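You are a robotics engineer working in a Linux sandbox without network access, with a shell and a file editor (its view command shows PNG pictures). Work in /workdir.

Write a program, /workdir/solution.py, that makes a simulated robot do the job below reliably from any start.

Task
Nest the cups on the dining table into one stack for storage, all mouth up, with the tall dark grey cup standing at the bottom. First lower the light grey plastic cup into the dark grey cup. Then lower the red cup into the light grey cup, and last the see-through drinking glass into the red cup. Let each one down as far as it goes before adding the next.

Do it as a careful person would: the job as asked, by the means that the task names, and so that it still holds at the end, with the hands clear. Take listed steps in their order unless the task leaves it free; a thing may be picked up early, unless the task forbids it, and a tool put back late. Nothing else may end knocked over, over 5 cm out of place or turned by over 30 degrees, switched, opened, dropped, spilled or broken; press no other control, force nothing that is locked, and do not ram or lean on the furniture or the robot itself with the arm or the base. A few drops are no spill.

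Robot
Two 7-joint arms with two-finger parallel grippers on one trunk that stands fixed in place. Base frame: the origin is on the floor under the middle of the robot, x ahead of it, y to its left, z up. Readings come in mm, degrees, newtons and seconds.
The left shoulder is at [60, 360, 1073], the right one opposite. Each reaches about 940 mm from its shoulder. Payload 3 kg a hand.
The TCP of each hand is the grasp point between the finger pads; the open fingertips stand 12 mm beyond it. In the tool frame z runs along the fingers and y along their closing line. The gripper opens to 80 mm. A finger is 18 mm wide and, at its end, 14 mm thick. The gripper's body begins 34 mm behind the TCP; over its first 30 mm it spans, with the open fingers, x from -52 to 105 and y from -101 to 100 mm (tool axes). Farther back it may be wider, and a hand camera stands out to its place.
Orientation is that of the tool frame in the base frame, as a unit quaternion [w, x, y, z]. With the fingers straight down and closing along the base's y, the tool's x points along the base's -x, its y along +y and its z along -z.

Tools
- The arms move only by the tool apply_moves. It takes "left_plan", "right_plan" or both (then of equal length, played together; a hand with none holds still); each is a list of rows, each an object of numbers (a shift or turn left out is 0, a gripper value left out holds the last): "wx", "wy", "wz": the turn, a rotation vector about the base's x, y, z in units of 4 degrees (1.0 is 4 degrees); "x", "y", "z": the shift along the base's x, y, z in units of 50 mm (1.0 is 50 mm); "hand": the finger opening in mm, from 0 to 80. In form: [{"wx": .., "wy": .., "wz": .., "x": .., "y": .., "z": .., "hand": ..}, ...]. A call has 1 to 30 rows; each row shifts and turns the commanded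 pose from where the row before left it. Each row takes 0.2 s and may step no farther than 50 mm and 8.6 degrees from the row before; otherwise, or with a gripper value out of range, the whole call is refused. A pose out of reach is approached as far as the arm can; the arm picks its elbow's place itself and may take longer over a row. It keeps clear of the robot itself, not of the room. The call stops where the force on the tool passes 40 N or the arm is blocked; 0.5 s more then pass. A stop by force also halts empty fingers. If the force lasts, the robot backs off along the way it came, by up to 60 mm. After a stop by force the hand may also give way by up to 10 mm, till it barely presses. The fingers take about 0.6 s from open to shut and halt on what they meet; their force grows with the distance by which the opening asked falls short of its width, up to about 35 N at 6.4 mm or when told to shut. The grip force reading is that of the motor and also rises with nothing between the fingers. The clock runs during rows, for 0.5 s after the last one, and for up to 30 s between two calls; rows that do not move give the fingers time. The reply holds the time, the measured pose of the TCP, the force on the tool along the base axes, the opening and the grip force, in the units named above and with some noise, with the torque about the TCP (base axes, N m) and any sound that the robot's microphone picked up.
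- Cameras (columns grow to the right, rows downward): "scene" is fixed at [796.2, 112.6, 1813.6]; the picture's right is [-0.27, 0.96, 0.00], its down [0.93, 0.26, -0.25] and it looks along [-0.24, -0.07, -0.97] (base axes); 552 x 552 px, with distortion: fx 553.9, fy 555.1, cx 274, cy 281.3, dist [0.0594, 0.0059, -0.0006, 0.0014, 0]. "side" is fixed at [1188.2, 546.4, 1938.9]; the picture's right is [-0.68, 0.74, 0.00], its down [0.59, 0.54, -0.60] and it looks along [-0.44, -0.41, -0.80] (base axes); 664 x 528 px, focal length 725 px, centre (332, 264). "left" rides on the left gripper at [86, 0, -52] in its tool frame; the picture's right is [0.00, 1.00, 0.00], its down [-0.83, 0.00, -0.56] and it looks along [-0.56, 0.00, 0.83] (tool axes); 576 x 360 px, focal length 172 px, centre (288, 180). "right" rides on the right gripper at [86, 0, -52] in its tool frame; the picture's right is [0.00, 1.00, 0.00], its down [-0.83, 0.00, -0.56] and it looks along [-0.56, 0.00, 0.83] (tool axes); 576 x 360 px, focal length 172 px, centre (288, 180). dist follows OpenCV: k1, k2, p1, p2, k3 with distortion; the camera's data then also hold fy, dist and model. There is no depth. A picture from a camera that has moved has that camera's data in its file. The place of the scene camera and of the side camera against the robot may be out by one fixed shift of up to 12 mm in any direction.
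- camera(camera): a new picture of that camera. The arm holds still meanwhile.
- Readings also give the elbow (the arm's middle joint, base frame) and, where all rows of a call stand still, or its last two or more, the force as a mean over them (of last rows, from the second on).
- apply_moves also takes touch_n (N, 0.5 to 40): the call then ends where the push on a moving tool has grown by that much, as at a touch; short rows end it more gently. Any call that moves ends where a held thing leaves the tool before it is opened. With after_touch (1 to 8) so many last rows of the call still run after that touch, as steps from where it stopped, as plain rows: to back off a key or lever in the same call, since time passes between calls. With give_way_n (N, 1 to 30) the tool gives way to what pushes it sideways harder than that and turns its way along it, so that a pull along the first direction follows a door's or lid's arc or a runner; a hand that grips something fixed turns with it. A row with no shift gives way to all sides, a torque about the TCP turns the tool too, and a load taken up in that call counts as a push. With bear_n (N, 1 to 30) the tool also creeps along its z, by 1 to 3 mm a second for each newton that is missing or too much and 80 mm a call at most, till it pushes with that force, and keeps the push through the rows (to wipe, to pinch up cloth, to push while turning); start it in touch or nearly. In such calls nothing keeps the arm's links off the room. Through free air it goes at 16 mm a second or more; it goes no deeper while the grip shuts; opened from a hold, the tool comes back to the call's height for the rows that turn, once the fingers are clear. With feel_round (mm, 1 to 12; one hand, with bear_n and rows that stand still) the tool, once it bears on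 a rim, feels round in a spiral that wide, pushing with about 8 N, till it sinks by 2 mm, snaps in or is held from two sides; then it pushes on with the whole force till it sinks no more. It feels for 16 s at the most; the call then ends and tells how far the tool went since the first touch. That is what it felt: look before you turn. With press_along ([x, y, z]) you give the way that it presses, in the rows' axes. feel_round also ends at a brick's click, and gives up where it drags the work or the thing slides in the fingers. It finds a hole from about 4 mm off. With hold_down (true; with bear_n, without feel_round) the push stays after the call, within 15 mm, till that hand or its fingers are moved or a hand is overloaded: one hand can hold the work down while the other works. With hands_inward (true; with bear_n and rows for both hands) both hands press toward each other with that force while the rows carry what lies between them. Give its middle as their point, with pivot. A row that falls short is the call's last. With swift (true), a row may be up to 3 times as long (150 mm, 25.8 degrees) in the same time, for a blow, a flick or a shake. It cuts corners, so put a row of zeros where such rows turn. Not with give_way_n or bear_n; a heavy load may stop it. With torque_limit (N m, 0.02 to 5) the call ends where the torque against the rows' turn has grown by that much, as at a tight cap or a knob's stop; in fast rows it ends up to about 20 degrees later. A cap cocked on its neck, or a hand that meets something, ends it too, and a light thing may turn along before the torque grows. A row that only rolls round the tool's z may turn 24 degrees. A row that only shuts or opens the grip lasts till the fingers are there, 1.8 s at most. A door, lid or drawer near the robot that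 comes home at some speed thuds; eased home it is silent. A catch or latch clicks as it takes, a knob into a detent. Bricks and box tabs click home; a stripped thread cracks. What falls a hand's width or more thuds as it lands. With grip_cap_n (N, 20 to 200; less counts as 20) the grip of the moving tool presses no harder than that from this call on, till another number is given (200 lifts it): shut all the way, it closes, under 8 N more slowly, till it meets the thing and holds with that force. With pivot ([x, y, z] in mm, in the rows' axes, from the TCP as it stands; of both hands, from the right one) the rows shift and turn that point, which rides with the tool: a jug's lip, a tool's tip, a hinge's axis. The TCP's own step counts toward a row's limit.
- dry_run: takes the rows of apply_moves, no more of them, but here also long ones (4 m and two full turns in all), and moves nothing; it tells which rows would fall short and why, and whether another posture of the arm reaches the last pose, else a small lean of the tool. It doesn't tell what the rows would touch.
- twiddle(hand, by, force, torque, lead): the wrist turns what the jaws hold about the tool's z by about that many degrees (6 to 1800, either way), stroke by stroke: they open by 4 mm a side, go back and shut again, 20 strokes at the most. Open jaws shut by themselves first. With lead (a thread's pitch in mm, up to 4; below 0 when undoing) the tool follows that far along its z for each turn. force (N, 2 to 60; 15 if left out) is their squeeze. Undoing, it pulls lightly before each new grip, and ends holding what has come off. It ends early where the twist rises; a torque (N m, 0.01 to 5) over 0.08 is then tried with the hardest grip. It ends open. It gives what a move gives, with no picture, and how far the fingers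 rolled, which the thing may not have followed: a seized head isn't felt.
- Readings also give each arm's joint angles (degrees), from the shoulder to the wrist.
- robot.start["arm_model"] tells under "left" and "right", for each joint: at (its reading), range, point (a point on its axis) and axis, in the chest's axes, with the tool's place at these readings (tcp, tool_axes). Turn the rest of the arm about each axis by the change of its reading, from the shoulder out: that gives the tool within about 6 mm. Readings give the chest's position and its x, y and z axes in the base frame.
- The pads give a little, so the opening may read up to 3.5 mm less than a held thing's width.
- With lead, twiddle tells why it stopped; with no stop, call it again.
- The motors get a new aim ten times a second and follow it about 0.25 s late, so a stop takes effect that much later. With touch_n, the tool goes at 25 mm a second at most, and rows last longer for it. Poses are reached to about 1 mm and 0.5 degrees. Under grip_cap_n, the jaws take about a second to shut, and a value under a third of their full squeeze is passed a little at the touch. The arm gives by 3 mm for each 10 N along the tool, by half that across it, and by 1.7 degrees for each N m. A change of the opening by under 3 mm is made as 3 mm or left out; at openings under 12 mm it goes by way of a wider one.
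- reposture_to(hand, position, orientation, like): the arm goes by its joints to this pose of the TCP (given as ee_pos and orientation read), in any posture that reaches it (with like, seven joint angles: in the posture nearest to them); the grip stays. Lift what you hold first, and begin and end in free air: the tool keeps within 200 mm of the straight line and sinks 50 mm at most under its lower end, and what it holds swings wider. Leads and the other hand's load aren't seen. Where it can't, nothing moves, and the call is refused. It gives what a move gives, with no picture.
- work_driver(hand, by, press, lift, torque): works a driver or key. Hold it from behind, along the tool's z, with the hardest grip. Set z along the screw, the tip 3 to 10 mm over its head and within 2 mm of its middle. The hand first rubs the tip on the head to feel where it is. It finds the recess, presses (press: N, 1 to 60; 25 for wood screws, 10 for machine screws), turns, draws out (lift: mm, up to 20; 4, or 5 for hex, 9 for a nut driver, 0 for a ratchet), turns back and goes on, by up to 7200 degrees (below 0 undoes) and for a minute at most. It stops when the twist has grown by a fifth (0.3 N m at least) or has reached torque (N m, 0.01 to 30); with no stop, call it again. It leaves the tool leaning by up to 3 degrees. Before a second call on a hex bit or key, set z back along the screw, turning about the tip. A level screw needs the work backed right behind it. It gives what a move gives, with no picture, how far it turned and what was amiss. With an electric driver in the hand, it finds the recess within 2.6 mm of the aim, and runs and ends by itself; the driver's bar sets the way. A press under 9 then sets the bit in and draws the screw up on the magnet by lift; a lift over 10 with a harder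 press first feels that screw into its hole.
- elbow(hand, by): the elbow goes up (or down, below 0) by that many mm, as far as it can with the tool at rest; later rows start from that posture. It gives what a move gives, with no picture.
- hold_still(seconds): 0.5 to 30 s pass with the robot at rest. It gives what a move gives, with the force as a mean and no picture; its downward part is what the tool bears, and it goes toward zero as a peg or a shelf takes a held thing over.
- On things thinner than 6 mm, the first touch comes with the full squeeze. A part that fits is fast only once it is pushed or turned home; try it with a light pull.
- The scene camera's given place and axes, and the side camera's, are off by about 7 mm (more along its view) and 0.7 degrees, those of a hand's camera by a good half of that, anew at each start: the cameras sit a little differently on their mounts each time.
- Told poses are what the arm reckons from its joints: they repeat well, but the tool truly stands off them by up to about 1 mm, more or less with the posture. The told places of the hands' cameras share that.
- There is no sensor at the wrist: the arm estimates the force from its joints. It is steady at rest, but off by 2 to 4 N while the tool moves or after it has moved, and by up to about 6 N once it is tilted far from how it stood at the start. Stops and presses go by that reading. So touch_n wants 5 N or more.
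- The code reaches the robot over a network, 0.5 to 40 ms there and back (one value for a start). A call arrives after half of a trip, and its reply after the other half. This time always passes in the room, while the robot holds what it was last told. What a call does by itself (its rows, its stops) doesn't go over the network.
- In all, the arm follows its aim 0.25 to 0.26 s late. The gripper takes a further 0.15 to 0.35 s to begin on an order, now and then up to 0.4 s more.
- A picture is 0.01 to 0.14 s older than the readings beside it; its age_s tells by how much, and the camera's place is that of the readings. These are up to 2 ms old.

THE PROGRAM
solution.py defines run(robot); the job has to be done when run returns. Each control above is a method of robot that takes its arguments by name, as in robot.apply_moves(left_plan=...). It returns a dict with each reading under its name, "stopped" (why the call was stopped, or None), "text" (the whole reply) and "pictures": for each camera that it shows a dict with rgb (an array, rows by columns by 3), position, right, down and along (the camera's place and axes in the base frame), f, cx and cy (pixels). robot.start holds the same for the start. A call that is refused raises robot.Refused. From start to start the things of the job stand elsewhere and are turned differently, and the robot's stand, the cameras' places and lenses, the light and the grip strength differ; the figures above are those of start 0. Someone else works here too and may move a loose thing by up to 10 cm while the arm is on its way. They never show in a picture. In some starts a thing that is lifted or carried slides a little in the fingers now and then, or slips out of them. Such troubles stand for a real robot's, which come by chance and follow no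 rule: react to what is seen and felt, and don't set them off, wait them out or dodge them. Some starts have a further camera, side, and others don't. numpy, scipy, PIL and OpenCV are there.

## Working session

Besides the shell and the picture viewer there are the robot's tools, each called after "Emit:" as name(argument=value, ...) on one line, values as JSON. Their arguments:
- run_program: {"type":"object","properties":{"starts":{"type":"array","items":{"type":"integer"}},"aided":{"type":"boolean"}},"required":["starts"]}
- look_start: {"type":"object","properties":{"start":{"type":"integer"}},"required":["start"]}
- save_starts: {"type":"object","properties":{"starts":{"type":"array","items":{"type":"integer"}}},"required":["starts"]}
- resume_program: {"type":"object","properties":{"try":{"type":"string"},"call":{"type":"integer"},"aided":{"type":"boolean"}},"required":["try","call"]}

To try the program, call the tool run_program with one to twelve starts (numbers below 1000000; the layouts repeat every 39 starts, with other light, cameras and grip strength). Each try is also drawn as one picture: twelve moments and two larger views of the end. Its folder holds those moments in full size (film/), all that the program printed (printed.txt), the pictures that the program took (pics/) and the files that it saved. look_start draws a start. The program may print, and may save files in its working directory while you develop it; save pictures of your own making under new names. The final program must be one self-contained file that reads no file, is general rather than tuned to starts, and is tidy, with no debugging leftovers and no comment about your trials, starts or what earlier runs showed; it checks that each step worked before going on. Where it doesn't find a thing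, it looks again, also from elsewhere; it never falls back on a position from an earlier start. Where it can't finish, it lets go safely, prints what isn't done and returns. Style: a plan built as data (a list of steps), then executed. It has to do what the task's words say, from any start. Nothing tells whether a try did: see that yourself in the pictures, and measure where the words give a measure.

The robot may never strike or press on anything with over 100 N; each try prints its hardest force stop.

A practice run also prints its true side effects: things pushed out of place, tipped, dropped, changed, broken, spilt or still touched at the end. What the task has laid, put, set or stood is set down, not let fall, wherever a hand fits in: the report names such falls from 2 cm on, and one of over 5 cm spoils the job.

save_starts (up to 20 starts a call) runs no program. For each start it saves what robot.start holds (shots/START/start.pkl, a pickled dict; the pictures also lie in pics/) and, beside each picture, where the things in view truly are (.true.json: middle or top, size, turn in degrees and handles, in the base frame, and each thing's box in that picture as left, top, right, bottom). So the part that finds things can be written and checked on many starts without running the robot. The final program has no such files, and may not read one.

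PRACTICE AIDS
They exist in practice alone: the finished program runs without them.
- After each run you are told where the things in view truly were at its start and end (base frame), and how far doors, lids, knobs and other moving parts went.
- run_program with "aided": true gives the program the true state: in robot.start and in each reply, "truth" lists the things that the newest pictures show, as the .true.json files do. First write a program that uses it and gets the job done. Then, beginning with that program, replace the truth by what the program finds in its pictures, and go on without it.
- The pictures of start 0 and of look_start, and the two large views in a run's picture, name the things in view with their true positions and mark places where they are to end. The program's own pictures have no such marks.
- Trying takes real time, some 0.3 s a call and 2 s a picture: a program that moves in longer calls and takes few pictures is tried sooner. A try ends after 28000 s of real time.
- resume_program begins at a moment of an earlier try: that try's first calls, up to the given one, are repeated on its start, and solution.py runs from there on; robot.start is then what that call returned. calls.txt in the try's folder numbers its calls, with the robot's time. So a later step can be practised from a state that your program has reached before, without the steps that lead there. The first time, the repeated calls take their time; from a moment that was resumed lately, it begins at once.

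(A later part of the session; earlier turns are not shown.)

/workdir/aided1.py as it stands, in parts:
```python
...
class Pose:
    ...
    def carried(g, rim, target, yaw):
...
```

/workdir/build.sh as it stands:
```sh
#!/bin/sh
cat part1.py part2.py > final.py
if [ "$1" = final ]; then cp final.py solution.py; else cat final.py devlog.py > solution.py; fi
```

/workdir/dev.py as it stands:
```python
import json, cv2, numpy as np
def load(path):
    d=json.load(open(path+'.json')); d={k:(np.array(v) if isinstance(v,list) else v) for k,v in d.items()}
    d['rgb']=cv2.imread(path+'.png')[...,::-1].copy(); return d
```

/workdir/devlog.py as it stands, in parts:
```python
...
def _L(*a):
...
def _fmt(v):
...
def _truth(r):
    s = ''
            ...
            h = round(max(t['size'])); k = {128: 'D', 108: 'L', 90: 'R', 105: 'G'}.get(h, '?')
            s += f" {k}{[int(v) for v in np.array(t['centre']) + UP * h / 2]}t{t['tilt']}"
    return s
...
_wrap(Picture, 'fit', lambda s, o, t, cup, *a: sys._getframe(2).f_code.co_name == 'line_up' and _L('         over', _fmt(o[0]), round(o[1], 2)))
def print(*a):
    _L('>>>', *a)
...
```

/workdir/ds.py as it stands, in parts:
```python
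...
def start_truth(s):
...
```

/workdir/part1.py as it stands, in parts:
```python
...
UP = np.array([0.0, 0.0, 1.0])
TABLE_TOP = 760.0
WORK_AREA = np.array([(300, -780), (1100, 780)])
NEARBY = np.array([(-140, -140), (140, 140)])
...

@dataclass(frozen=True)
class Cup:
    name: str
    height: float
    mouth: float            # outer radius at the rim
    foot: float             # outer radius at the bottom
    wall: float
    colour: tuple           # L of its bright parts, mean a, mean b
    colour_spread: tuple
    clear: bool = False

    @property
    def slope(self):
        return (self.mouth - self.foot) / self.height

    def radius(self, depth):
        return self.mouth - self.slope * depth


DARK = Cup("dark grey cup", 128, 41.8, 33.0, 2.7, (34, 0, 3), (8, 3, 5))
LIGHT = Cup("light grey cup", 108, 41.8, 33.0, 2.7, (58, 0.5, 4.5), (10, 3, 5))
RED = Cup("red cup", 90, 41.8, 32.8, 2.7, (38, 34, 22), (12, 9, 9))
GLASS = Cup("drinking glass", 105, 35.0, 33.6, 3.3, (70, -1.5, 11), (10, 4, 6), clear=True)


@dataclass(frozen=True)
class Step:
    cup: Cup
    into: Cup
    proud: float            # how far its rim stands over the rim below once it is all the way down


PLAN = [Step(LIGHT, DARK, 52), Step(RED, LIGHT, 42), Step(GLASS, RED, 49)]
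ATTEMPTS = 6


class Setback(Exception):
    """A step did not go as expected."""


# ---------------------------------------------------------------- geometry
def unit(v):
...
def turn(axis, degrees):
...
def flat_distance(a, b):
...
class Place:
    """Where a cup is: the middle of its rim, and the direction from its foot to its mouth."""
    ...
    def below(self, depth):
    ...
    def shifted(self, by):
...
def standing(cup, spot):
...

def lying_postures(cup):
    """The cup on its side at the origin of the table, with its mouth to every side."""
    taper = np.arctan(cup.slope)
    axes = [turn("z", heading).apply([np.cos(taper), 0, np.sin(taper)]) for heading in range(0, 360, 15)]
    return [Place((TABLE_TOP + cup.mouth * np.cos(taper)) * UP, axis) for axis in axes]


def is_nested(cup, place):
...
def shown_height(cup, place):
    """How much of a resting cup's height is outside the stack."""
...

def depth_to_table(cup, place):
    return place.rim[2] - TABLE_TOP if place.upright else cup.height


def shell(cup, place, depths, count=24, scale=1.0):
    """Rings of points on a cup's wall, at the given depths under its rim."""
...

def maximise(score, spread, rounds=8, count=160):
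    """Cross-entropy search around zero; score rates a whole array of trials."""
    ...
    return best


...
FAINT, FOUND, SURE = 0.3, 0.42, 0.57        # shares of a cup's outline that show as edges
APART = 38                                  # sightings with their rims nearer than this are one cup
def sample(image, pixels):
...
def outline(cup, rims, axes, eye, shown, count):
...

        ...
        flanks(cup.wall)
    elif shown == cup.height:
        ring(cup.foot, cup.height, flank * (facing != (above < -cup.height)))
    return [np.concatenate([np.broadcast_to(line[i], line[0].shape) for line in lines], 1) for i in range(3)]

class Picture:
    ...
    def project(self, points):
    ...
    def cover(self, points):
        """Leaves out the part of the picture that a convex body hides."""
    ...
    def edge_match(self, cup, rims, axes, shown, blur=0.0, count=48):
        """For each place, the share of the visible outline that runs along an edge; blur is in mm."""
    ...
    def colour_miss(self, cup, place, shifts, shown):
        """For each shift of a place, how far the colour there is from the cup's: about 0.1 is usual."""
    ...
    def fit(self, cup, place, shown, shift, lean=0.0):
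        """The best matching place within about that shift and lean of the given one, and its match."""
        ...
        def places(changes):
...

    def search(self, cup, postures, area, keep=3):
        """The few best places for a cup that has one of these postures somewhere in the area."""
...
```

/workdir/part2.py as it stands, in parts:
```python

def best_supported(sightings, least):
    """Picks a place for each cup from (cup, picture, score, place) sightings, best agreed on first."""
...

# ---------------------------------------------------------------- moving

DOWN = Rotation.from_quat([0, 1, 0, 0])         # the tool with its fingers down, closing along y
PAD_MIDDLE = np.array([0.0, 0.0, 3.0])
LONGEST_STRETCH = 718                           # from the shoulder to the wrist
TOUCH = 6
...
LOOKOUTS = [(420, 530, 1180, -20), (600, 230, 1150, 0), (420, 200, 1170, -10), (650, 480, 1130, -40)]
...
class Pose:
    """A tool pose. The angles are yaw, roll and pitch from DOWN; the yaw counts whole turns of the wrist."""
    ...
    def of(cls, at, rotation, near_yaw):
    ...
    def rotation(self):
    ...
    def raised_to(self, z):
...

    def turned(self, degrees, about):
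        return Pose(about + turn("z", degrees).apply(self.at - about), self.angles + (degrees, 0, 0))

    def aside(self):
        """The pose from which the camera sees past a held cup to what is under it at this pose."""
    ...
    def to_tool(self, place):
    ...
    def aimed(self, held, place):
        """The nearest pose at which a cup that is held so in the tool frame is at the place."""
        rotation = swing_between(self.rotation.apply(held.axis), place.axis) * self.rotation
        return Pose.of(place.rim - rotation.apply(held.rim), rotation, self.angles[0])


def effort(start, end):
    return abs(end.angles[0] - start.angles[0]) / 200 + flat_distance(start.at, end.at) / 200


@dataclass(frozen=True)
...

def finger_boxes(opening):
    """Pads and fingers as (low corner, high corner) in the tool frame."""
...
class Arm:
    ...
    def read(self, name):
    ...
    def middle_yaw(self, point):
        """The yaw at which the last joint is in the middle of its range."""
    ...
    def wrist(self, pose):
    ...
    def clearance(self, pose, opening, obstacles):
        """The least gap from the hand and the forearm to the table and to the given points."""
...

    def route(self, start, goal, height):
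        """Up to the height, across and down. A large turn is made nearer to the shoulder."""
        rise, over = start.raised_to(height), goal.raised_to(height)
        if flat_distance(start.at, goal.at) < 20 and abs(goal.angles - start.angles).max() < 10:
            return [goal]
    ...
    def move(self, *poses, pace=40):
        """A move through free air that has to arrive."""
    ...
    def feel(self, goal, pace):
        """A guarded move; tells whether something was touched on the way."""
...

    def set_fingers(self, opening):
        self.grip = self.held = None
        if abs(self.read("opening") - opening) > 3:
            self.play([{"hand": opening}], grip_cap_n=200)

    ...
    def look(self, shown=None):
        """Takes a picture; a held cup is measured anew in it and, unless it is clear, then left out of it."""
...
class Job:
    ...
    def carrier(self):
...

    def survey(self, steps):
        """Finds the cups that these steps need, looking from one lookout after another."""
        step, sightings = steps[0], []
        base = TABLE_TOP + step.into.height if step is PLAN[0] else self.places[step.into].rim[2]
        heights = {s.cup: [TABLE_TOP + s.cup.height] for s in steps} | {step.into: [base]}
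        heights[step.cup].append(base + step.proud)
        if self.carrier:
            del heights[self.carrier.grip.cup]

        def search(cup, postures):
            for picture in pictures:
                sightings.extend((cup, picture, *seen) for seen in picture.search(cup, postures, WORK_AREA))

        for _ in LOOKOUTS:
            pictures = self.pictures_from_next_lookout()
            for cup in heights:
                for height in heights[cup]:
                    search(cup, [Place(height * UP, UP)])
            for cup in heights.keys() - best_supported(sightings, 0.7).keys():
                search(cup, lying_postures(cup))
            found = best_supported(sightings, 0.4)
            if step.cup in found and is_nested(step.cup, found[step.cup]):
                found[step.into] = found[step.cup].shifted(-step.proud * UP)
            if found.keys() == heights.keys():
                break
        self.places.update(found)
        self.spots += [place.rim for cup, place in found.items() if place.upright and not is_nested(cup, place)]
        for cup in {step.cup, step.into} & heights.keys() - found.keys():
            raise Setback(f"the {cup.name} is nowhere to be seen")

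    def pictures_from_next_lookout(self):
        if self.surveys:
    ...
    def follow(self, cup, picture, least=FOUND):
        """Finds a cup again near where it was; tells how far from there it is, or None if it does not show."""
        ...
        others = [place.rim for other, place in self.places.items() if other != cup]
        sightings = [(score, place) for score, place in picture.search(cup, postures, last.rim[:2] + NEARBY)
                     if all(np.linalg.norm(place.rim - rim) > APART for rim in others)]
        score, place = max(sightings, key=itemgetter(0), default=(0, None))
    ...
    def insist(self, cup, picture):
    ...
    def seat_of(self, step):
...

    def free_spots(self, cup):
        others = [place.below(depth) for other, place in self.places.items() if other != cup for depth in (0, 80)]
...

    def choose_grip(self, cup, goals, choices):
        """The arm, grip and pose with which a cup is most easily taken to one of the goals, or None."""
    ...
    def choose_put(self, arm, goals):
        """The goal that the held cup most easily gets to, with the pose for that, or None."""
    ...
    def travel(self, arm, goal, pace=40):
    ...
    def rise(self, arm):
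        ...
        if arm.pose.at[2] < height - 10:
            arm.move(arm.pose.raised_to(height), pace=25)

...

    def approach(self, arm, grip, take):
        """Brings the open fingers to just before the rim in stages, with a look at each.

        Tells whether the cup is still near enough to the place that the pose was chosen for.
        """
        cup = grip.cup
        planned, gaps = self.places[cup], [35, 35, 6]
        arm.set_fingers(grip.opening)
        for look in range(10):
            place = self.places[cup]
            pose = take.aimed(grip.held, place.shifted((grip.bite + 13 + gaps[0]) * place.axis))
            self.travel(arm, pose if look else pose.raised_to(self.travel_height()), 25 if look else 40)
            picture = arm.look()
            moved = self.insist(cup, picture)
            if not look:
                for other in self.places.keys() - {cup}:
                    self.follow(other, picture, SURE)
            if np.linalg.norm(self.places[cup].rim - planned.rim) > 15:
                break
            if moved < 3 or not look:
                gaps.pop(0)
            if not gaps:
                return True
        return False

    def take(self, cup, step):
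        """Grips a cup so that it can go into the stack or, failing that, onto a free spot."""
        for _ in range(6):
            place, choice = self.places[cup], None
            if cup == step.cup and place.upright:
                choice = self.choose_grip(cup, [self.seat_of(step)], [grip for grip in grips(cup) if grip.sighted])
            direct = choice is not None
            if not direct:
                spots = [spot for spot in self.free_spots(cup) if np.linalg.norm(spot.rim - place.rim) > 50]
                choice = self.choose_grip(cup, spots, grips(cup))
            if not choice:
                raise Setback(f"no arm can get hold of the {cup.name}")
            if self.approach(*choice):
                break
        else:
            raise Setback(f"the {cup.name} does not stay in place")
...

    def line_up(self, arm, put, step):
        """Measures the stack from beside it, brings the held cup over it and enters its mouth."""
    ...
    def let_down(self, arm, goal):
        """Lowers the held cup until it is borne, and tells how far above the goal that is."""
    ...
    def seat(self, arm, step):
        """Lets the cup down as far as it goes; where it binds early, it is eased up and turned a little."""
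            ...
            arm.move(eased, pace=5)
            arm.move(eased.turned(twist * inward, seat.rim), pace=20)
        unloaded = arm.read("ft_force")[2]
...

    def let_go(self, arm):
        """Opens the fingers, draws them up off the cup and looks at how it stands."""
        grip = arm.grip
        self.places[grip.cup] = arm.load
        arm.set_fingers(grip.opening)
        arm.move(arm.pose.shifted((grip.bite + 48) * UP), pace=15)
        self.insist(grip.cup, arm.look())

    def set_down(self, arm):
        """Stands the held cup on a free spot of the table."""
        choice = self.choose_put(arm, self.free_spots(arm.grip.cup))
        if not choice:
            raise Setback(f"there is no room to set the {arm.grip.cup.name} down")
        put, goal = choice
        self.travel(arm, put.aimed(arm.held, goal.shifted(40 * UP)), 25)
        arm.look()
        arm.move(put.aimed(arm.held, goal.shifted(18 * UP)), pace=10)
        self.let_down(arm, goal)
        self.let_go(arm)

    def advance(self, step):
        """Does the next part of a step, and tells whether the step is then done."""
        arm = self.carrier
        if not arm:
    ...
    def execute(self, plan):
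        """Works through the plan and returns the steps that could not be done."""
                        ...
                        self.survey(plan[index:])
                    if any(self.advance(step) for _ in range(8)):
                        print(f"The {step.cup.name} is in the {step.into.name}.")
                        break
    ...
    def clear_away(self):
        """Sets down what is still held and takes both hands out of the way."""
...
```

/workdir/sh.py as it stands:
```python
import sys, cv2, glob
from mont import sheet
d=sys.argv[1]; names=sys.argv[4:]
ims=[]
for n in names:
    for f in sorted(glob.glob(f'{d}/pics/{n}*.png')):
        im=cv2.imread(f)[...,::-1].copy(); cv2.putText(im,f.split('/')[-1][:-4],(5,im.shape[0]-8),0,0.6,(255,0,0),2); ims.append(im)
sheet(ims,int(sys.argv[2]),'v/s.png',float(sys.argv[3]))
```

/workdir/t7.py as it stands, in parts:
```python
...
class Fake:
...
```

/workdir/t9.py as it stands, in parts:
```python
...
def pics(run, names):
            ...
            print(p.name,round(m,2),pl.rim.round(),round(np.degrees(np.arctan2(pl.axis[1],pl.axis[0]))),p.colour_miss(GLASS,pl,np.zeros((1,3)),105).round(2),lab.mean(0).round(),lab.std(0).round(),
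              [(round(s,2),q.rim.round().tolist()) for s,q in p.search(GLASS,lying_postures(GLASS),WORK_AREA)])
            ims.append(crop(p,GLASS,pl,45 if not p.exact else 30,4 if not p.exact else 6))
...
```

```bash
cd /workdir && cp part1.py part1_v1.py && cp part2.py part2_v1.py && python3 - <<'EOF'
import re
s=open('part1.py').read()
def rep(a,b):
    global s
    assert s.count(a)==1,(s.count(a),a); s=s.replace(a,b)
rep('''    foot: float             # outer radius at the bottom
    wall: float
''','''    slope: float            # how much the wall narrows for each mm of depth
    foot: float             # radius of the bottom
    wall: float
''')
rep('''    @property
    def slope(self):
        return (self.mouth - self.foot) / self.height

''','')
rep('128, 41.8, 33.0, 2.7','128, 41.8, 0.069, 33, 2.7')
rep('108, 41.8, 33.0, 2.7','108, 41.8, 0.081, 33, 2.7')
rep('90, 41.8, 32.8, 2.7','90, 41.8, 0.1, 33, 2.7')
rep('105, 35.0, 33.6, 3.3','105, 35.0, 0.013, 27, 3.3')
rep('''    elif shown == cup.height:
''','''    if shown == cup.height:
''')
rep('''def lying_postures(cup):
    """The cup on its side at the origin of the table, with its mouth to every side."""
    taper = np.arctan(cup.slope)
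    axes = [turn("z", heading).apply([np.cos(taper), 0, np.sin(taper)]) for heading in range(0, 360, 15)]
    return [Place((TABLE_TOP + cup.mouth * np.cos(taper)) * UP, axis) for axis in axes]
''','''def lying(cup, spot=(0, 0)):
    """The cup on its side over a spot of the table, with its mouth to every side."""
    axes = [turn("z", heading).apply(unit(np.array([1, 0, cup.slope]))) for heading in range(0, 360, 15)]
    return [Place(np.r_[spot[:2] + axis[:2] * cup.height / 2, TABLE_TOP + cup.mouth], axis) for axis in axes]
''')
a=s.index('    def search(self, cup, postures, area, keep=3):')
s=s[:a]+'''    def blandness(self, points):
        """From 0 where a cup-sized patch stands out from its surroundings to 1 where it does not."""
        scale = self.shot["f"] / np.median(np.linalg.norm(points - self.eye, axis=1))
        patch, around = (cv2.blur(self.lab, (int(size * scale) + 1,) * 2) for size in (40, 160))
        contrast = np.linalg.norm((patch - around) * (0.3, 1, 1), axis=2)
        return np.exp(-sample(contrast, self.project(points[:, None]))[:, 0] / 4)

    def rate(self, cup, place, shift):
        """A score for the cup being within about that shift of a resting place, and the best place there."""
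        shown = shown_height(cup, place)
        place, match = self.fit(cup, place, shown, (shift, shift, 0), (0, 0, 6))
        return match - self.colour_miss(cup, place, np.zeros((1, 3)), shown)[0], place

    def search(self, cup, postures, area, keep=3):
        """The few best places, with scores, for a cup that has one of these postures somewhere in the area."""
        (x0, y0), (x1, y1) = area
        shown = shown_height(cup, postures[0])
        shifts = np.mgrid[x0:x1:7, y0:y1:7, 0:1].reshape(3, -1).T
        bland = 0.2 * self.blandness(postures[0].below(shown / 2) + shifts)
        rims, axes, scores = [], [], []
        for posture in postures:
            miss = self.colour_miss(cup, posture, shifts, shown) + bland
            likely = np.argsort(miss)[:3000 if len(postures) == 1 else 600]
            rims.append(posture.rim + shifts[likely])
            axes.append(np.tile(posture.axis, (len(likely), 1)))
            scores.append(self.edge_match(cup, rims[-1], axes[-1], shown, 3.0, 24) - 0.5 * miss[likely])
        rims, axes, scores = (np.concatenate(v) for v in (rims, axes, scores))
        sightings = []
        for _ in range(keep):
            best = np.argmax(scores)
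            scores[(flat_distance(rims, rims[best]) < 20) & (axes @ axes[best] > 0.8)] = -9
            sightings.append(self.rate(cup, Place(rims[best], axes[best]), 4))
        return sightings
'''
open('part1.py','w').write(s)
s=open('part2.py').read()
s=s.replace('lying_postures(','lying(')
open('part2.py','w').write(s)
EOF
./build.sh; export OMP_NUM_THREADS=1 OPENBLAS_NUM_THREADS=1; cat > t11.py <<'EOF'
from t9 import *
for run,names,cup,c,h in (('runs/007_start3',[112,113,114,115,122,123,124,136,137,138,145,146],GLASS,(753,67,794),104),('runs/007_start24',[94,95,96,97,104,105,106,113,114,115,122,123,124],GLASS,(943,-82,794),80),('runs/004_start24',[18,36,51],LIGHT,(580,243,797),0)):
    for p in pics(run,names):
        t=time.process_time(); r=p.search(cup,lying(cup),WORK_AREA); t=time.process_time()-t
        ax=turn('z',h).apply([1,0,cup.slope])
        print(p.name,round(t,1),[(round(float(s),2),int(flat_distance(q.below(cup.height/2),np.array(c))),int(np.degrees(np.arctan2(q.axis[1],q.axis[0])))) for s,q in r], 'true',round(p.rate(cup,Place(np.array(c)+cup.height/2*ax,ax),8)[0],2))
EOF
python3 t11.py
```

```text
112_left 1.5 [(0.6, 3, 104), (0.44, 7, -76), (0.4, 604, -141)] true 0.6
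113_right 1.4 [(0.43, 369, -79), (0.39, 373, 106), (0.37, 314, -72)] true 0.49
114_scene 1.7 [(0.58, 7, 104), (0.39, 9, -72), (0.2, 353, 139)] true 0.58
115_side 1.5 [(0.31, 15, -81), (0.32, 516, 151), (0.32, 548, 133)] true 0.38
122_left 1.4 [(0.51, 581, 131), (0.38, 601, -57), (0.39, 606, -141)] true 0.23
123_right 1.4 [(0.54, 9, -66), (0.51, 10, 105), (0.43, 241, 154)] true 0.51
124_scene 1.7 [(0.56, 7, 104), (0.37, 9, -73), (0.31, 676, -70)] true 0.56
136_left 1.4 [(0.61, 7, 103), (0.47, 17, -76), (0.36, 163, -118)] true 0.61
137_right 1.4 [(0.45, 12, 100), (0.3, 19, -75), (0.44, 426, -174)] true 0.44
138_scene 1.7 [(0.55, 7, 104), (0.36, 9, -73), (0.29, 211, -44)] true 0.55
145_left 1.4 [(0.63, 8, 104), (0.53, 17, -74), (0.53, 19, -74)] true 0.63
146_right 1.4 [(0.7, 337, 164), (0.41, 323, -87), (0.64, 339, -13)] true 0.39
094_left 1.3 [(0.61, 5, 78), (0.46, 5, -94), (0.6, 5, 77)] true 0.61
095_right 1.3 [(0.53, 2, -96), (0.54, 3, 79), (0.52, 2, -97)] true 0.55
096_scene 1.5 [(0.7, 24, 78), (0.59, 23, -105), (0.58, 24, -103)] true 0.7
097_side 1.4 [(0.52, 21, 77), (0.46, 20, -104), (0.38, 841, -46)] true 0.52
104_left 1.3 [(0.41, 736, 130), (0.4, 766, -50), (0.28, 164, 90)] true 0.05
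105_right 1.3 [(0.36, 831, -88), (0.34, 802, 91), (0.36, 50, 101)] true 0.12
106_scene 1.5 [(0.69, 24, 78), (0.58, 23, -105), (0.58, 24, -103)] true 0.69
113_left 1.4 [(0.51, 695, -14), (0.36, 775, -47), (0.39, 675, -12)] true 0.1
114_right 1.4 [(0.41, 4, 76), (0.35, 18, -106), (0.3, 54, -103)] true 0.41
115_scene 1.6 [(0.7, 24, 78), (0.59, 23, -105), (0.58, 24, -103)] true 0.7
122_left 1.4 [(0.61, 10, 77), (0.47, 8, -101), (0.43, 25, 72)] true 0.61
123_right 1.4 [(0.39, 11, -105), (0.4, 3, 77), (0.36, 857, 87)] true 0.4
124_scene 1.6 [(0.69, 24, 78), (0.58, 23, -105), (0.58, 24, -103)] true 0.69
018_scene 1.5 [(0.54, 540, 125), (0.44, 542, 103), (0.49, 513, 5)] true 0.26
036_scene 1.5 [(0.55, 540, 125), (0.45, 542, 103), (0.34, 530, 45)] true -0.03
051_scene 1.5 [(0.54, 540, 125), (0.45, 542, 103), (0.32, 526, 46)] true 0.03
```

```bash
cd /workdir && python3 sh.py runs/004_start24 3 1.0 018 036 051 006 021 039
```

```text
(no output)
```

View /workdir/v/s.png

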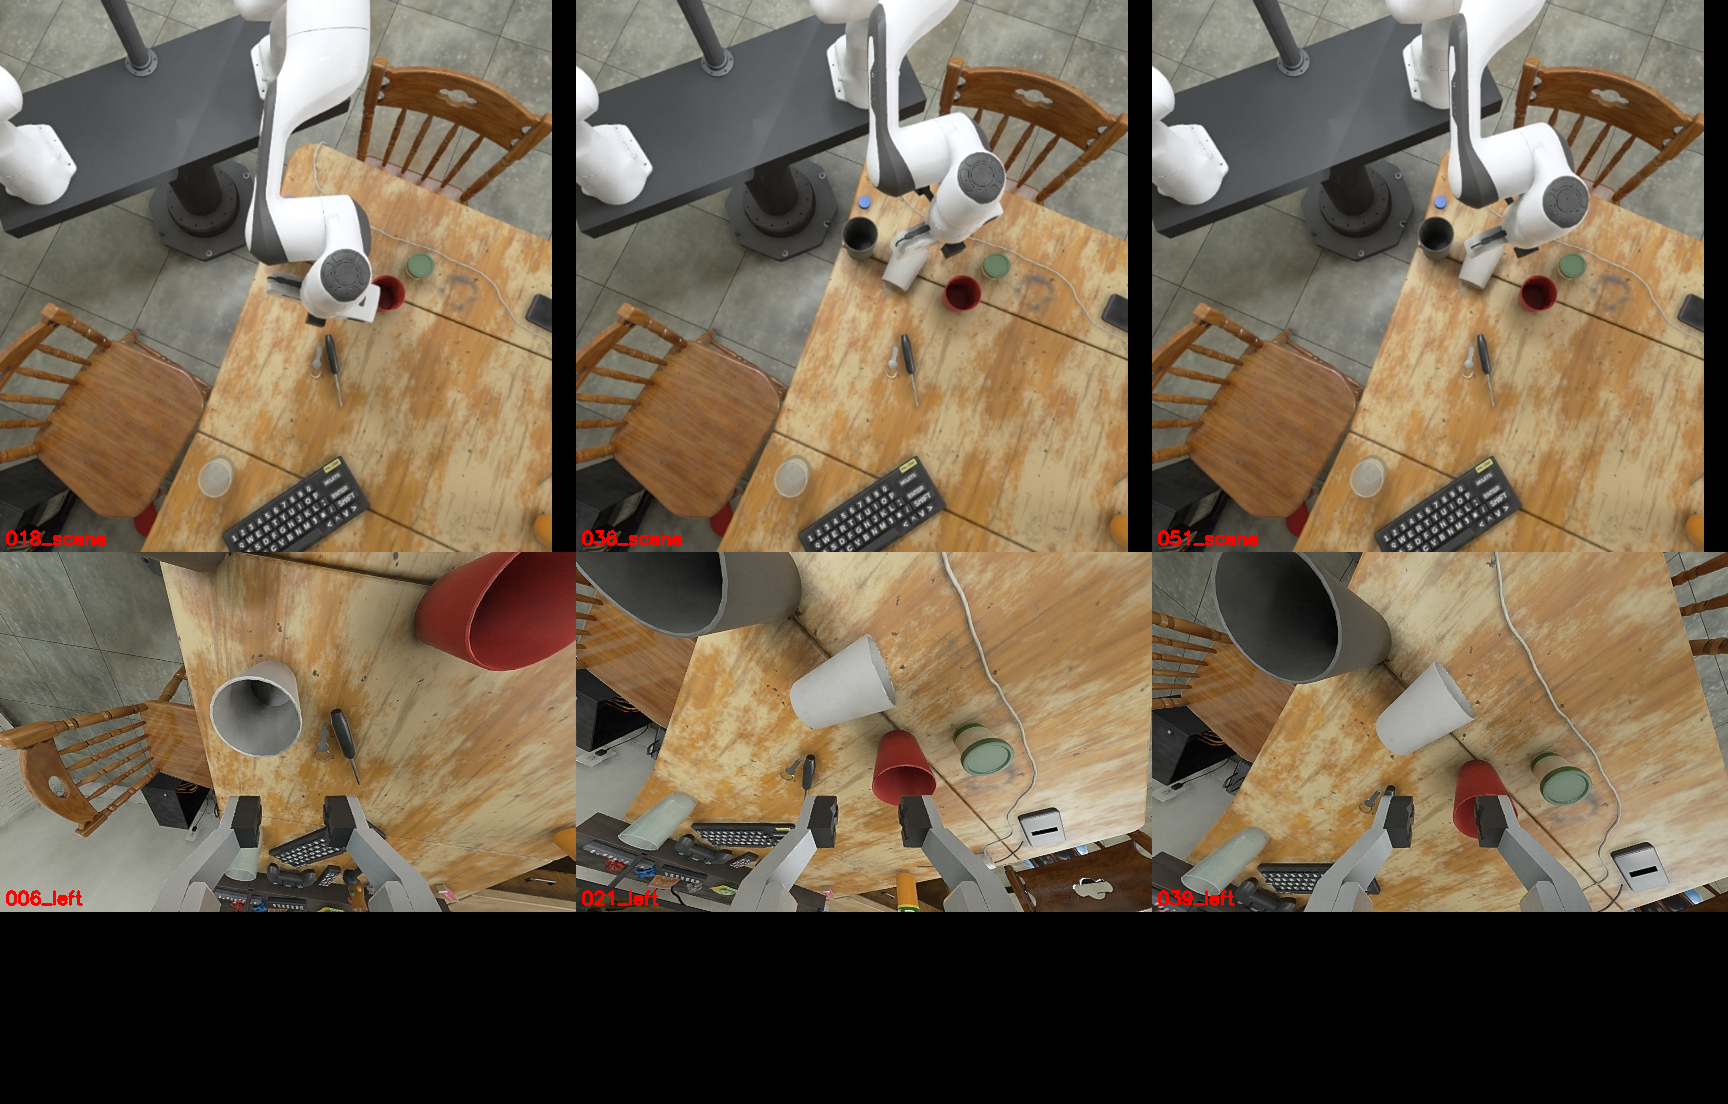

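```bash
cd /workdir && export OMP_NUM_THREADS=1 OPENBLAS_NUM_THREADS=1 && grep -h "choose " runs/007*/log.txt | awk '{print $2,$3,$4,$(NF-1)}' | sort -k4 -n | tail -8; python3 - <<'EOF'
from ds import *
import itertools
m=[]
for k in range(39):
    T=start_truth(k); m.append(sorted((round(float(np.linalg.norm((T[a]-T[b])[:2]))),a+b) for a,b in itertools.combinations('DLRG',2))[0])
print(sorted(m))
EOF
python3 - <<'EOF'
s=open('part1.py').read()
def rep(a,b):
    global s
    assert s.count(a)==1,(s.count(a),a); s=s.replace(a,b)
rep('''def depth_to_table(cup, place):
    return place.rim[2] - TABLE_TOP if place.upright else cup.height


''','')
rep('''def maximise(score''','''def bulk(cup, place):
    """Points on a resting cup and on the stack under it."""
    under = [bulk(step.into, place.shifted(-step.proud * UP))
             for step in PLAN if step.cup == cup and is_nested(cup, place)]
    return np.concatenate([shell(cup, place, np.linspace(0, cup.height, 8)), *under])


def maximise(score''')
open('part1.py','w').write(s)

s=open('part2.py').read()
a=s.index('def best_supported'); b=s.index('# ---------------------------------------------------------------- moving')
s=s[:a]+'''def sight(pictures, cup, postures):
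    """Searches each picture for a cup and checks each find in all of them: (support, cup, place)."""
    sightings = []
    for picture in pictures:
        for score, place in picture.search(cup, postures, WORK_AREA):
            if score > FOUND:
                views = {other: other.rate(cup, place, 10) for other in pictures}
                votes = {other: max(0, score - FAINT) for other, (score, _) in views.items()}
                clearest = max(pictures, key=lambda other: votes[other] * (1 + other.exact))
                sightings.append((sum(votes.values()), cup, views[clearest][1]))
    return sightings


def best_supported(sightings, least):
    """Picks a place for each cup, the best supported first, and no place twice."""
    found = {}
    for support, cup, place in sorted(sightings, key=itemgetter(0), reverse=True):
        taken = any(np.linalg.norm(place.rim - other.rim) < APART for other in found.values())
        if support > least and cup not in found and not taken:
            found[cup] = place
    return found


'''+s[b:]
rep('''PAD_MIDDLE = np.array([0.0, 0.0, 3.0])
LONGEST_STRETCH = 718 ''','''PAD_MIDDLE, PAD_END = np.array([(0, 0, 3.0), (0, 0, 7.0)])
LONGEST_STRETCH = 714 ''')
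rep('''        return Pose.of(place.rim - rotation.apply(held.rim), rotation, self.angles[0])
''','''        return Pose.of(place.rim - rotation.apply(held.rim), rotation, self.angles[0])

    def spun(self, place, degrees):
        """The pose swung round the axis of a cup at that place."""
        spin = Rotation.from_rotvec(place.axis * degrees, degrees=True)
        return Pose.of(place.rim + spin.apply(self.at - place.rim), spin * self.rotation, self.angles[0])
''')
rep('''    def turned(self, degrees, about):
        return Pose(about + turn("z", degrees).apply(self.at - about), self.angles + (degrees, 0, 0))

''','')
rep('eased.turned(twist * inward, seat.rim)','eased.spun(seat, twist * inward)')
a=s.index('@dataclass(frozen=True)\nclass Grip'); b=s.index('def finger_boxes')
s=s[:a]+'''@dataclass(frozen=True)
class Grip:
    """A hold on a cup: a pinch on the wall at one side (1 or -1), or right across the cup (0).

    The pitch is the fingers' angle to the cup's axis. Under 90 they hold it at the rim, over 90 near the foot.
    """
    cup: Cup
    side: int
    pitch: float

    @property
    def at_rim(self):
        return abs(self.pitch) < 90

    @property
    def opening(self):
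        return 32 if self.side else 80

    @property
    def squeeze(self):
        return 200 if self.side or self.cup.clear else 20

    @property
    def bite(self):
        """How far under the rim the pads sit, with the cup just clear of the fingers' roots and the palm."""
        sin, cos = np.sin(np.radians(abs(self.pitch))), np.cos(np.radians(self.pitch))
        if self.at_rim:
            return min(22 * cos - 6 * sin, (33 - self.cup.mouth * sin) / cos)
        return self.cup.height - min(35, (self.cup.foot * sin - 37) / cos)

    @property
    def sighted(self):
        """Whether the hand's camera then sees enough of the cup, and of what is under it, to nest it."""
        return self.at_rim and (self.pitch <= 10 if self.cup.clear else -10 <= self.pitch <= 30)

    @property
    def cost(self):
        """A steep hand bites less deep, and a camera that leans down sees the rim edge-on."""
        return (self.pitch / (18 if self.pitch < 0 else 11)) ** 2

    @cached_property
    def held(self):
        """The cup's place in the tool frame."""
        pads = np.array([0, self.side * (self.cup.radius(self.bite) - self.cup.wall / 2), -self.bite])
        pose = Pose(pads, np.array([0, -self.side * np.degrees(np.arctan(self.cup.slope)), -self.pitch]))
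        return pose.to_tool(Place(np.zeros(3), UP)).shifted(PAD_MIDDLE if self.at_rim else PAD_END)

    def fits(self, opening):
        return 1.2 < opening < 11 if self.side else abs(opening - 2 * self.cup.radius(self.bite)) < 8

    def withdrawn(self, pose, place, gap):
        """A pose that holds the cup at a place, drawn back till the fingertips are that gap from it."""
        way = place.axis if place.upright else -pose.rotation.apply(UP)
        return pose.shifted(way * (gap + (self.bite + 13 if self.at_rim else 48)))


def grips(cup):
    sides = (0,) if 2 * cup.mouth < 75 else (1, -1)
    at_rim = [Grip(cup, side, pitch) for side in sides for pitch in (-52, -45, -38, -30, -20, -10, 0, 10, 20, 30, 42)]
    at_foot = [Grip(cup, 0, pitch) for pitch in (-135, -115, -95, 95, 115)]
    return [grip for grip in at_rim + at_foot if grip.bite > 5]


'''+s[b:]
rep('''    def route(self, start, goal, height):
        """Up to the height, across and down. A large turn is made nearer to the shoulder."""
        rise, over = start.raised_to(height), goal.raised_to(height)
''','''    def above(self, pose, height):
        """The pose raised to the height, and drawn in if it would be out of reach there."""
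        raised = pose.raised_to(height)
        out = self.wrist(raised) - self.shoulder
        spare = np.sqrt((LONGEST_STRETCH - 5) ** 2 - out[2] ** 2) - np.hypot(*out[:2])
        return raised.shifted(unit(out * (1, 1, 0)) * min(0, spare))

    def route(self, start, goal, height):
        """Up to the height, across and down. A large turn is made nearer to the shoulder."""
        rise, over = self.above(start, height), self.above(goal, height)
''')
rep('''    def set_fingers(self, opening):
''','''    def set_fingers(self, opening, squeeze=200):
''')
rep('grip_cap_n=200)','grip_cap_n=squeeze)')
a=s.index('    def survey(self, steps):'); b=s.index('    def pictures_from_next_lookout')
s=s[:a]+'''    def survey(self, steps):
        """Finds the cups that these steps need, looking from one lookout after another."""
        step = steps[0]
        base = TABLE_TOP + step.into.height if step is PLAN[0] else self.places[step.into].rim[2]
        heights = {s.cup: [TABLE_TOP + s.cup.height] for s in steps} | {step.into: [base]}
        heights[step.cup].append(base + step.proud)
        if self.carrier:
            del heights[self.carrier.grip.cup]
        for _ in LOOKOUTS:
            pictures = self.pictures_from_next_lookout()
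            sightings = [sighting for cup in heights for height in heights[cup]
                         for sighting in sight(pictures, cup, [Place(height * UP, UP)])]
            plain = best_supported(sightings, 0.7)
            for picture, cup in product(pictures, plain):
                picture.cover(bulk(cup, plain[cup]))
            for cup in heights.keys() - plain.keys():
                if heights[cup][0] == TABLE_TOP + cup.height:
                    sightings += sight(pictures, cup, lying(cup))
            found = best_supported(sightings, 0.4)
            if step.cup in found and is_nested(step.cup, found[step.cup]):
                found[step.into] = found[step.cup].shifted(-step.proud * UP)
            self.places.update(found)
            self.spots += [place.rim for cup, place in found.items() if place.upright and not is_nested(cup, place)]
            if not (missing := {step.cup, step.into} & heights.keys() - found.keys()):
                return
        raise Setback(f"the {missing.pop().name} is nowhere to be seen")

'''+s[b:]
rep('''        sightings = [(score, place) for score, place in picture.search(cup, postures, last.rim[:2] + NEARBY)
''','''        area = last.below(cup.height / 2)[:2] + NEARBY
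        sightings = [(score, place) for score, place in picture.search(cup, postures, area)
''')
a=s.index('    def free_spots(self, cup):'); b=s.index('    def choose_grip')
s=s[:a]+'''    def obstacles(self, cup=None):
        """Points on all the cups but this one."""
        return np.concatenate([bulk(other, place) for other, place in self.places.items() if other != cup])

    def travel_height(self, carried=None):
        """The TCP's height at which the hand, and the cup that it carries, pass over everything."""
        top = self.obstacles(carried)[:, 2].max() if self.places.keys() - {carried} else TABLE_TOP + DARK.height
        return top + (carried.height + 20 if carried else 80)

    # ---- planning

    def free_spots(self, cup):
        obstacles, spots = self.obstacles(cup), []
        for spot in reversed(self.spots):
            if flat_distance(spot, obstacles).min() > 70 and all(flat_distance(spot, other) > 30 for other in spots):
                spots.append(spot)
        return spots

    def stands(self, cup):
        return [standing(cup, spot) for spot in self.free_spots(cup)]

    def handy_beds(self, cup):
        """Free places where a cup would lie with its mouth toward a hand that can stand it up."""
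        options = [(cost, place) for spot in self.free_spots(cup) for place in lying(cup, spot)[::2]
                   for arm in self.arms for grip in grips(cup) if grip.pitch == 30
                   for cost, _ in self.poses_at(place, arm, grip, grip.held)[:1]]
        return [place for _, place in sorted(options, key=itemgetter(0))[:6]]

    def poses_at(self, place, arm, grip, held):
        """The poses within reach and clear of other things that hold a cup at a place, each with a cost."""
        obstacles, height, options = self.obstacles(grip.cup), self.travel_height(grip.cup), []
        middle = Pose(place.rim, np.array([arm.middle_yaw(place.rim), 0, 0])).aimed(held, place)
        for degrees in range(-180, 180, 12):
            pose = middle.spun(place, degrees)
            way = [pose, grip.withdrawn(pose, place, 35), arm.above(pose, height)]
            if is_nested(grip.cup, place):
                way += [pose.raised_to(height), pose.raised_to(height).aside()]
            cost = max(map(arm.strain, way))
            if cost < np.inf and (gap := arm.clearance(pose, grip.opening, obstacles)) > 5:
                options.append((cost + max(0, 35 - gap) ** 2 / 120, pose))
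        return sorted(options, key=itemgetter(0))

'''+s[b:]
rep('''            arm.move(arm.pose.raised_to(height), pace=25)''','''            arm.move(arm.above(arm.pose, height), pace=25)''')
a=s.index('    def approach(self'); b=s.index('    def line_up')
s=s[:a]+'''    def approach(self, arm, grip, take):
        """Brings the open fingers to just before the cup in stages, with a look at each.

        Tells whether the cup is still near enough to the place that the pose was chosen for.
        """
        cup = grip.cup
        planned, gaps = self.places[cup], [35, 6]
        arm.set_fingers(grip.opening)
        self.travel(arm, arm.above(grip.withdrawn(take, planned, 35), self.travel_height()))
        picture = arm.look()
        self.insist(cup, picture)
        for other in self.places.keys() - {cup}:
            self.follow(other, picture, SURE)
        for _ in range(9):
            place = self.places[cup]
            if np.linalg.norm(place.rim - planned.rim) > 15:
                break
            if not gaps:
                return True
            arm.move(grip.withdrawn(take.aimed(grip.held, place), place, gaps[0]), pace=25)
            if self.insist(cup, arm.look()) < 3:
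                gaps.pop(0)
        return False

    def take(self, cup, step):
        """Grips a cup so that it can go into the stack or, failing that, to a better place on the table."""
        for _ in range(6):
            place = self.places[cup]
            sighted = [grip for grip in grips(cup) if grip.sighted and cup == step.cup]
            direct = self.choose_grip(cup, [self.seat_of(step)], sighted)
            elsewhere = [there for there in self.stands(cup) if np.linalg.norm(there.rim - place.rim) > 50]
            choice = (direct or self.choose_grip(cup, elsewhere, grips(cup))
                      or not place.upright and self.choose_grip(cup, self.handy_beds(cup), grips(cup)))
            if not choice:
                raise Setback(f"no arm can get hold of the {cup.name}")
            if self.approach(*choice):
                break
        else:
            raise Setback(f"the {cup.name} does not stay in place")
        (arm, grip, take), place = choice, self.places[cup]
        if arm.feel(take.aimed(grip.held, place), 10):
            arm.move(grip.withdrawn(arm.pose, place, 12), pace=15)
            raise Setback(f"the fingers met something on their way to the {cup.name}")
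        arm.set_fingers(0, grip.squeeze)
        if not grip.fits(arm.read("opening")):
            arm.set_fingers(grip.opening)
            arm.move(grip.withdrawn(arm.pose, place, 12), pace=15)
            raise Setback(f"the fingers did not close on the {cup.name}")
        arm.grip, arm.held = grip, arm.pose.to_tool(place)
        if place.upright and not is_nested(cup, place):
            self.spots = [spot for spot in self.spots if flat_distance(spot, place.rim) > 50]
            self.spots += [place.rim] if direct else []

'''+s[b:]
a=s.index('    def let_go(self'); b=s.index('    def advance')
s=s[:a]+'''    def let_go(self, arm):
        """Opens the fingers, draws them off the cup and looks at how it rests."""
        grip, place = arm.grip, arm.load
        self.places[grip.cup] = place
        arm.set_fingers(grip.opening)
        arm.move(grip.withdrawn(arm.pose, place, 35), pace=15)
        self.insist(grip.cup, arm.look())

    def set_down(self, arm):
        """Puts the held cup on the table: upright if it can, else on its side, else back where it was."""
        cup = arm.grip.cup
        choice = (self.choose_put(arm, self.stands(cup)) or self.choose_put(arm, self.handy_beds(cup))
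                  or self.choose_put(arm, [self.places[cup]]))
        if not choice:
            raise Setback(f"there is no room to set the {cup.name} down")
        put, goal = choice
        self.travel(arm, put.aimed(arm.held, goal.shifted(40 * UP)), 25)
        arm.look()
        arm.move(put.aimed(arm.held, goal.shifted(18 * UP)), pace=10)
        self.let_down(arm, goal)
        self.let_go(arm)

'''+s[b:]
rep('for _ in range(8)):\n                        print','for _ in range(10)):\n                        print')
open('part2.py','w').write(s)
EOF
./build.sh; python3 t7.py 0 3 21 24 26 31
```

```text
right side1 pitch0 648
right side0 pitch-20 651
left side1 pitch0 656
right side1 pitch-10 660
right side0 pitch-38 675
right side0 pitch-45 685
right side0 pitch-38 687
right side0 pitch-45 696
[(100, 'LG'), (118, 'LG'), (119, 'LG'), (119, 'LR'), (121, 'DL'), (122, 'DL'), (123, 'LG'), (124, 'DL'), (126, 'DL'), (127, 'DL'), (128, 'DL'), (128, 'LG'), (130, 'DL'), (132, 'DL'), (132, 'LG'), (138, 'DL'), (138, 'LG'), (139, 'DL'), (139, 'DL'), (140, 'DL'), (143, 'DL'), (144, 'LG'), (145, 'DL'), (147, 'DL'), (147, 'LG'), (152, 'DL'), (152, 'LG'), (153, 'DL'), (153, 'DL'), (157, 'DL'), (162, 'DL'), (163, 'DL'), (166, 'DL'), (167, 'DL'), (167, 'DL'), (182, 'DL'), (192, 'DL'), (212, 'DL'), (214, 'DL')]
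0 [2.7, 5.5, 2.9, 4.8] 13.3
    ('left', 1, 10, [-61.0, -5.0, -10.0], 657, 9) 0.4
    ('left', -1, 0, [-67.0, 6.0, 0.0], 621, 10) 0.3
    ('right', 0, -30, [175.0, -0.0, 30.0], 647, 15) 0.2
3 [3.1, 2.3, 2.0, 4.9] 11.8
    ('left', 1, 0, [-59.0, -5.0, -0.0], 604, 9) 0.4
    ('left', 1, 0, [-57.0, -6.0, -0.0], 620, 9) 0.3
    ('right', 0, -20, [178.0, 0.0, 20.0], 642, 13) 0.2
21 [4.0, 5.1, 4.7, 1.7] 12.1
    ('right', -1, -10, [82.0, 5.0, 10.0], 414, 9) 0.3
    ('right', -1, 0, [45.0, 6.0, 0.0], 511, 9) 0.3
    ('right', 0, 0, [22.0, 0.0, -0.0], 384, 7) 0.2
24 [1.4, 6.5, 2.5, 5.1] 12.8
    ('left', 1, 0, [-67.0, -5.0, -0.0], 594, 9) 0.4
    ('left', 1, 0, [-48.0, -6.0, 0.0], 596, 10) 0.3
    ('right', 0, -45, [189.0, 0.0, 45.0], 685, 18) 0.1
26 [0.6, 4.0, 3.1, 6.1] 11.2
    ('right', -1, 0, [83.0, 5.0, -0.0], 357, 9) 0.3
    ('right', -1, 0, [51.0, 6.0, 0.0], 559, 10) 0.3
    ('right', 0, 0, [19.0, -0.0, 0.0], 384, 10) 0.2
31 [7.7, 4.4, 10.9, 6.4] 12.1
    ('right', 1, -10, [138.0, -5.0, 10.0], 662, 11) 0.4
    ('left', -1, 0, [-92.0, 6.0, -0.0], 594, 9) 0.3
    ('right', 0, -38, [201.0, 0.0, 38.0], 681, 15) 0.1
```

```bash
cd /workdir && export OMP_NUM_THREADS=1 OPENBLAS_NUM_THREADS=1 && python3 - <<'EOF'
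s=open('part2.py').read()
def rep(a,b):
    global s
    assert s.count(a)==1,(s.count(a),a); s=s.replace(a,b)
rep('''        step = steps[0]
''','''        step, sightings = steps[0], []
''')
rep('''            sightings = [sighting for cup in heights for height in heights[cup]
                         for sighting in sight(pictures, cup, [Place(height * UP, UP)])]
''','''            for cup in heights:
                for height in heights[cup]:
                    sightings += sight(pictures, cup, [Place(height * UP, UP)])
''')
rep('''            self.places.update(found)
            self.spots += [place.rim for cup, place in found.items() if place.upright and not is_nested(cup, place)]
            if not (missing := {step.cup, step.into} & heights.keys() - found.keys()):
                return
        raise Setback(f"the {missing.pop().name} is nowhere to be seen")
''','''            if found.keys() == heights.keys():
                break
        self.places.update(found)
        self.spots += [place.rim for cup, place in found.items() if place.upright and not is_nested(cup, place)]
        for cup in {step.cup, step.into} & heights.keys() - found.keys():
            raise Setback(f"the {cup.name} is nowhere to be seen")
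''')
rep('''        top = self.obstacles(carried)[:, 2].max() if self.places.keys() - {carried} else TABLE_TOP + DARK.height
        return top + (carried.height + 20 if carried else 80)
''','''        tops = [bulk(cup, place)[:, 2].max() for cup, place in self.places.items() if cup != carried]
        return max(tops + [TABLE_TOP + DARK.height]) + (carried.height + 20 if carried else 80)
''')
rep('def obstacles(self, cup=None)','def obstacles(self, cup)')
rep('.min() > 70 and','.min() > 60 and')
open('part2.py','w').write(s)
s=open('devlog.py').read()
rep('''s += f" {k}{[int(v) for v in np.array(t['centre']) + UP * h / 2]}t{t['tilt']}"''','''s += f" {k}{[int(v) for v in np.array(t['centre']) + UP * h / 2]}t{t['tilt']}" if t['tilt'] < 20 else f" {k}mid{t['centre']}t{t['tilt']}"''')
rep('''def print(*a):''','''_sight = sight
def sight(pictures, cup, postures):
    o = _sight(pictures, cup, postures)
    _L('           sight', cup.name, len(postures), [(round(float(s), 2), _fmt(p)) for s, _, p in sorted(o, key=lambda x: -x[0])[:1] + [x for x in sorted(o, key=lambda x: -x[0]) if np.linalg.norm(x[2].rim - max(o, key=lambda x: x[0])[2].rim) > 40][:1]])
    return o
def print(*a):''')
open('devlog.py','w').write(s)
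EOF
cat > devtip.py <<'EOF'

def _run(robot):
    rng = np.random.default_rng(int(abs(sum(robot.start['left_ee_pos'])) * 10) + SALT)
    k = int(rng.choice(WHICH)); heading = rng.uniform(-180, 180); cup = PLAN[k].cup
    job = Job(robot); job.survey(PLAN)
    if k: job.execute(PLAN[:k])
    for _ in range(20):
        d = turn('z', heading).apply([1, 0, 0]); place = job.places[cup]
        ob = job.obstacles(cup)
        mid = job.places[PLAN[k].into].rim
        if min(flat_distance(place.rim + d * s, ob).min() for s in (-70, 60, 110)) > 50 and (d[1] > -0.2 or abs(place.rim[1]) > 200): break
        heading = rng.uniform(-180, 180)
    builtins.print('tip', cup.name, round(heading)); _L('TIP', cup.name, heading)
    arm, grip, take = job.choose_grip(cup, [place], [g for g in grips(cup) if g.at_rim])
    job.approach(arm, grip, take); place = job.places[cup]; job.rise(arm); arm.set_fingers(0)
    start = Pose(place.rim - d * (cup.mouth + 25) - 4 * UP, take.angles)
    try:
        job.travel(arm, start); arm.move(start.shifted(d * 85), pace=20)
    except Setback as e: _L(e)
    job.rise(arm); job.survey(PLAN[k:])
    undone = job.execute(PLAN[k:]); job.clear_away(); builtins.print('undone', len(undone))
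SALT, WHICH = 0, [0, 1, 2]
EOF
cat > build.sh <<'EOF'
#!/bin/sh
cat part1.py part2.py > final.py
case "$1" in
final) cp final.py solution.py;;
tip) cat final.py devlog.py devtip.py > solution.py;;
*) cat final.py devlog.py > solution.py;;
esac
EOF
./build.sh; cat > t12.py <<'EOF'
from t7 import *
# which lying cups can be dealt with, by the planner alone
for k in map(int,sys.argv[1:]):
  T=start_truth(k)
  for i,step in enumerate(PLAN):
    j=Job(Fake(k)); j.park=lambda *a:None
    j.places={c:Place(T[n],UP) for c,n in zip((DARK,LIGHT,RED,GLASS),'DLRG')}; j.spots=[p.rim for p in j.places.values()]
    for s in PLAN[:i]: j.places[s.cup]=j.seat_of(s); del j.places[s.into]
    cup=step.cup; home=j.places[cup].rim; out=[]; t=time.process_time()
    beds=j.handy_beds(cup); tb=time.process_time()-t
    for h in range(0,24,3):
        p=lying(cup,home)[h]; p=p.shifted(p.axis*(1,1,0)*80); j.places[cup]=p
        if flat_distance(bulk(cup,p)[:,None],j.obstacles(cup)).min()<3: out.append('-'); continue
        w=j.choose_grip(cup,[j.seat_of(step)],[g for g in grips(cup) if g.sighted]); tag='N'
        if not w: w=j.choose_grip(cup,j.stands(cup),grips(cup)); tag='S'
        if not w: w=j.choose_grip(cup,beds,grips(cup)); tag='L'
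        out.append(f'{tag}{w[0].side[0]}{w[1].pitch}' if w else 'XXX')
    print(k,cup.name[:5],len(beds),out,round(tb,1),round(time.process_time()-t))
EOF
python3 t12.py 0 3 21 24 31
```

```text
0 light 2 ['-', 'XXX', 'XXX', '-', '-', 'Nl20', 'Sr-38', '-'] 0.3 3
0 red c 6 ['Ll-95', 'Ll-95', 'Nl30', 'Sl-38', 'Sl-38', 'Ll-95', 'Ll95', 'Ll95'] 0.7 6
0 drink 6 ['XXX', 'XXX', 'XXX', 'Lr-95', 'Lr-95', 'Lr-95', 'Lr-95', 'Lr-95'] 0.5 6
3 light 4 ['XXX', '-', '-', '-', '-', 'Nl20', 'Sr-38', '-'] 0.3 2
3 red c 6 ['Ll-95', 'Ll-95', 'Nl30', 'Sl-38', 'Ll-95', 'Ll-95', 'Ll95', 'Ll95'] 0.7 7
3 drink 6 ['Lr115', 'Lr115', 'Lr95', 'Lr-95', 'Sr30', 'Sl30', 'Lr-95', 'Lr-95'] 0.5 5
21 light 0 ['-', '-', '-', '-', 'Nl20', '-', '-', '-'] 0.3 0
21 red c 6 ['Lr-95', 'Sr42', 'Nr20', '-', '-', 'Lr-95', 'Nr20', 'Sr-38'] 0.7 4
21 drink 6 ['Sr42', 'Lr95', 'Lr-95', 'Lr-95', 'Lr-95', 'Sr30', 'Sr30', 'Sr42'] 0.5 5
24 light 6 ['Ll-95', 'Ll-95', 'Ll-95', 'Ll-95', '-', 'Nl30', 'Nl30', 'Sr42'] 0.3 5
24 red c 6 ['Ll-95', 'Ll-95', 'Nl30', 'Sl-38', 'Nl30', 'Ll-95', 'Sr-38', 'Ll95'] 0.6 6
24 drink 6 ['XXX', 'XXX', 'XXX', 'Sr30', 'Sr30', 'XXX', 'Lr95', 'XXX'] 0.5 4
31 light 2 ['-', '-', '-', '-', '-', 'Nl30', 'Sr-38', '-'] 0.3 1
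31 red c 5 ['Ll-95', 'Ll-95', 'Nl30', 'Sl-38', 'Sl42', 'Ll-95', 'Ll115', 'Ll115'] 0.6 6
31 drink 5 ['XXX', 'XXX', 'XXX', 'XXX', 'Sr42', 'Sl42', 'XXX', 'XXX'] 0.5 4
```

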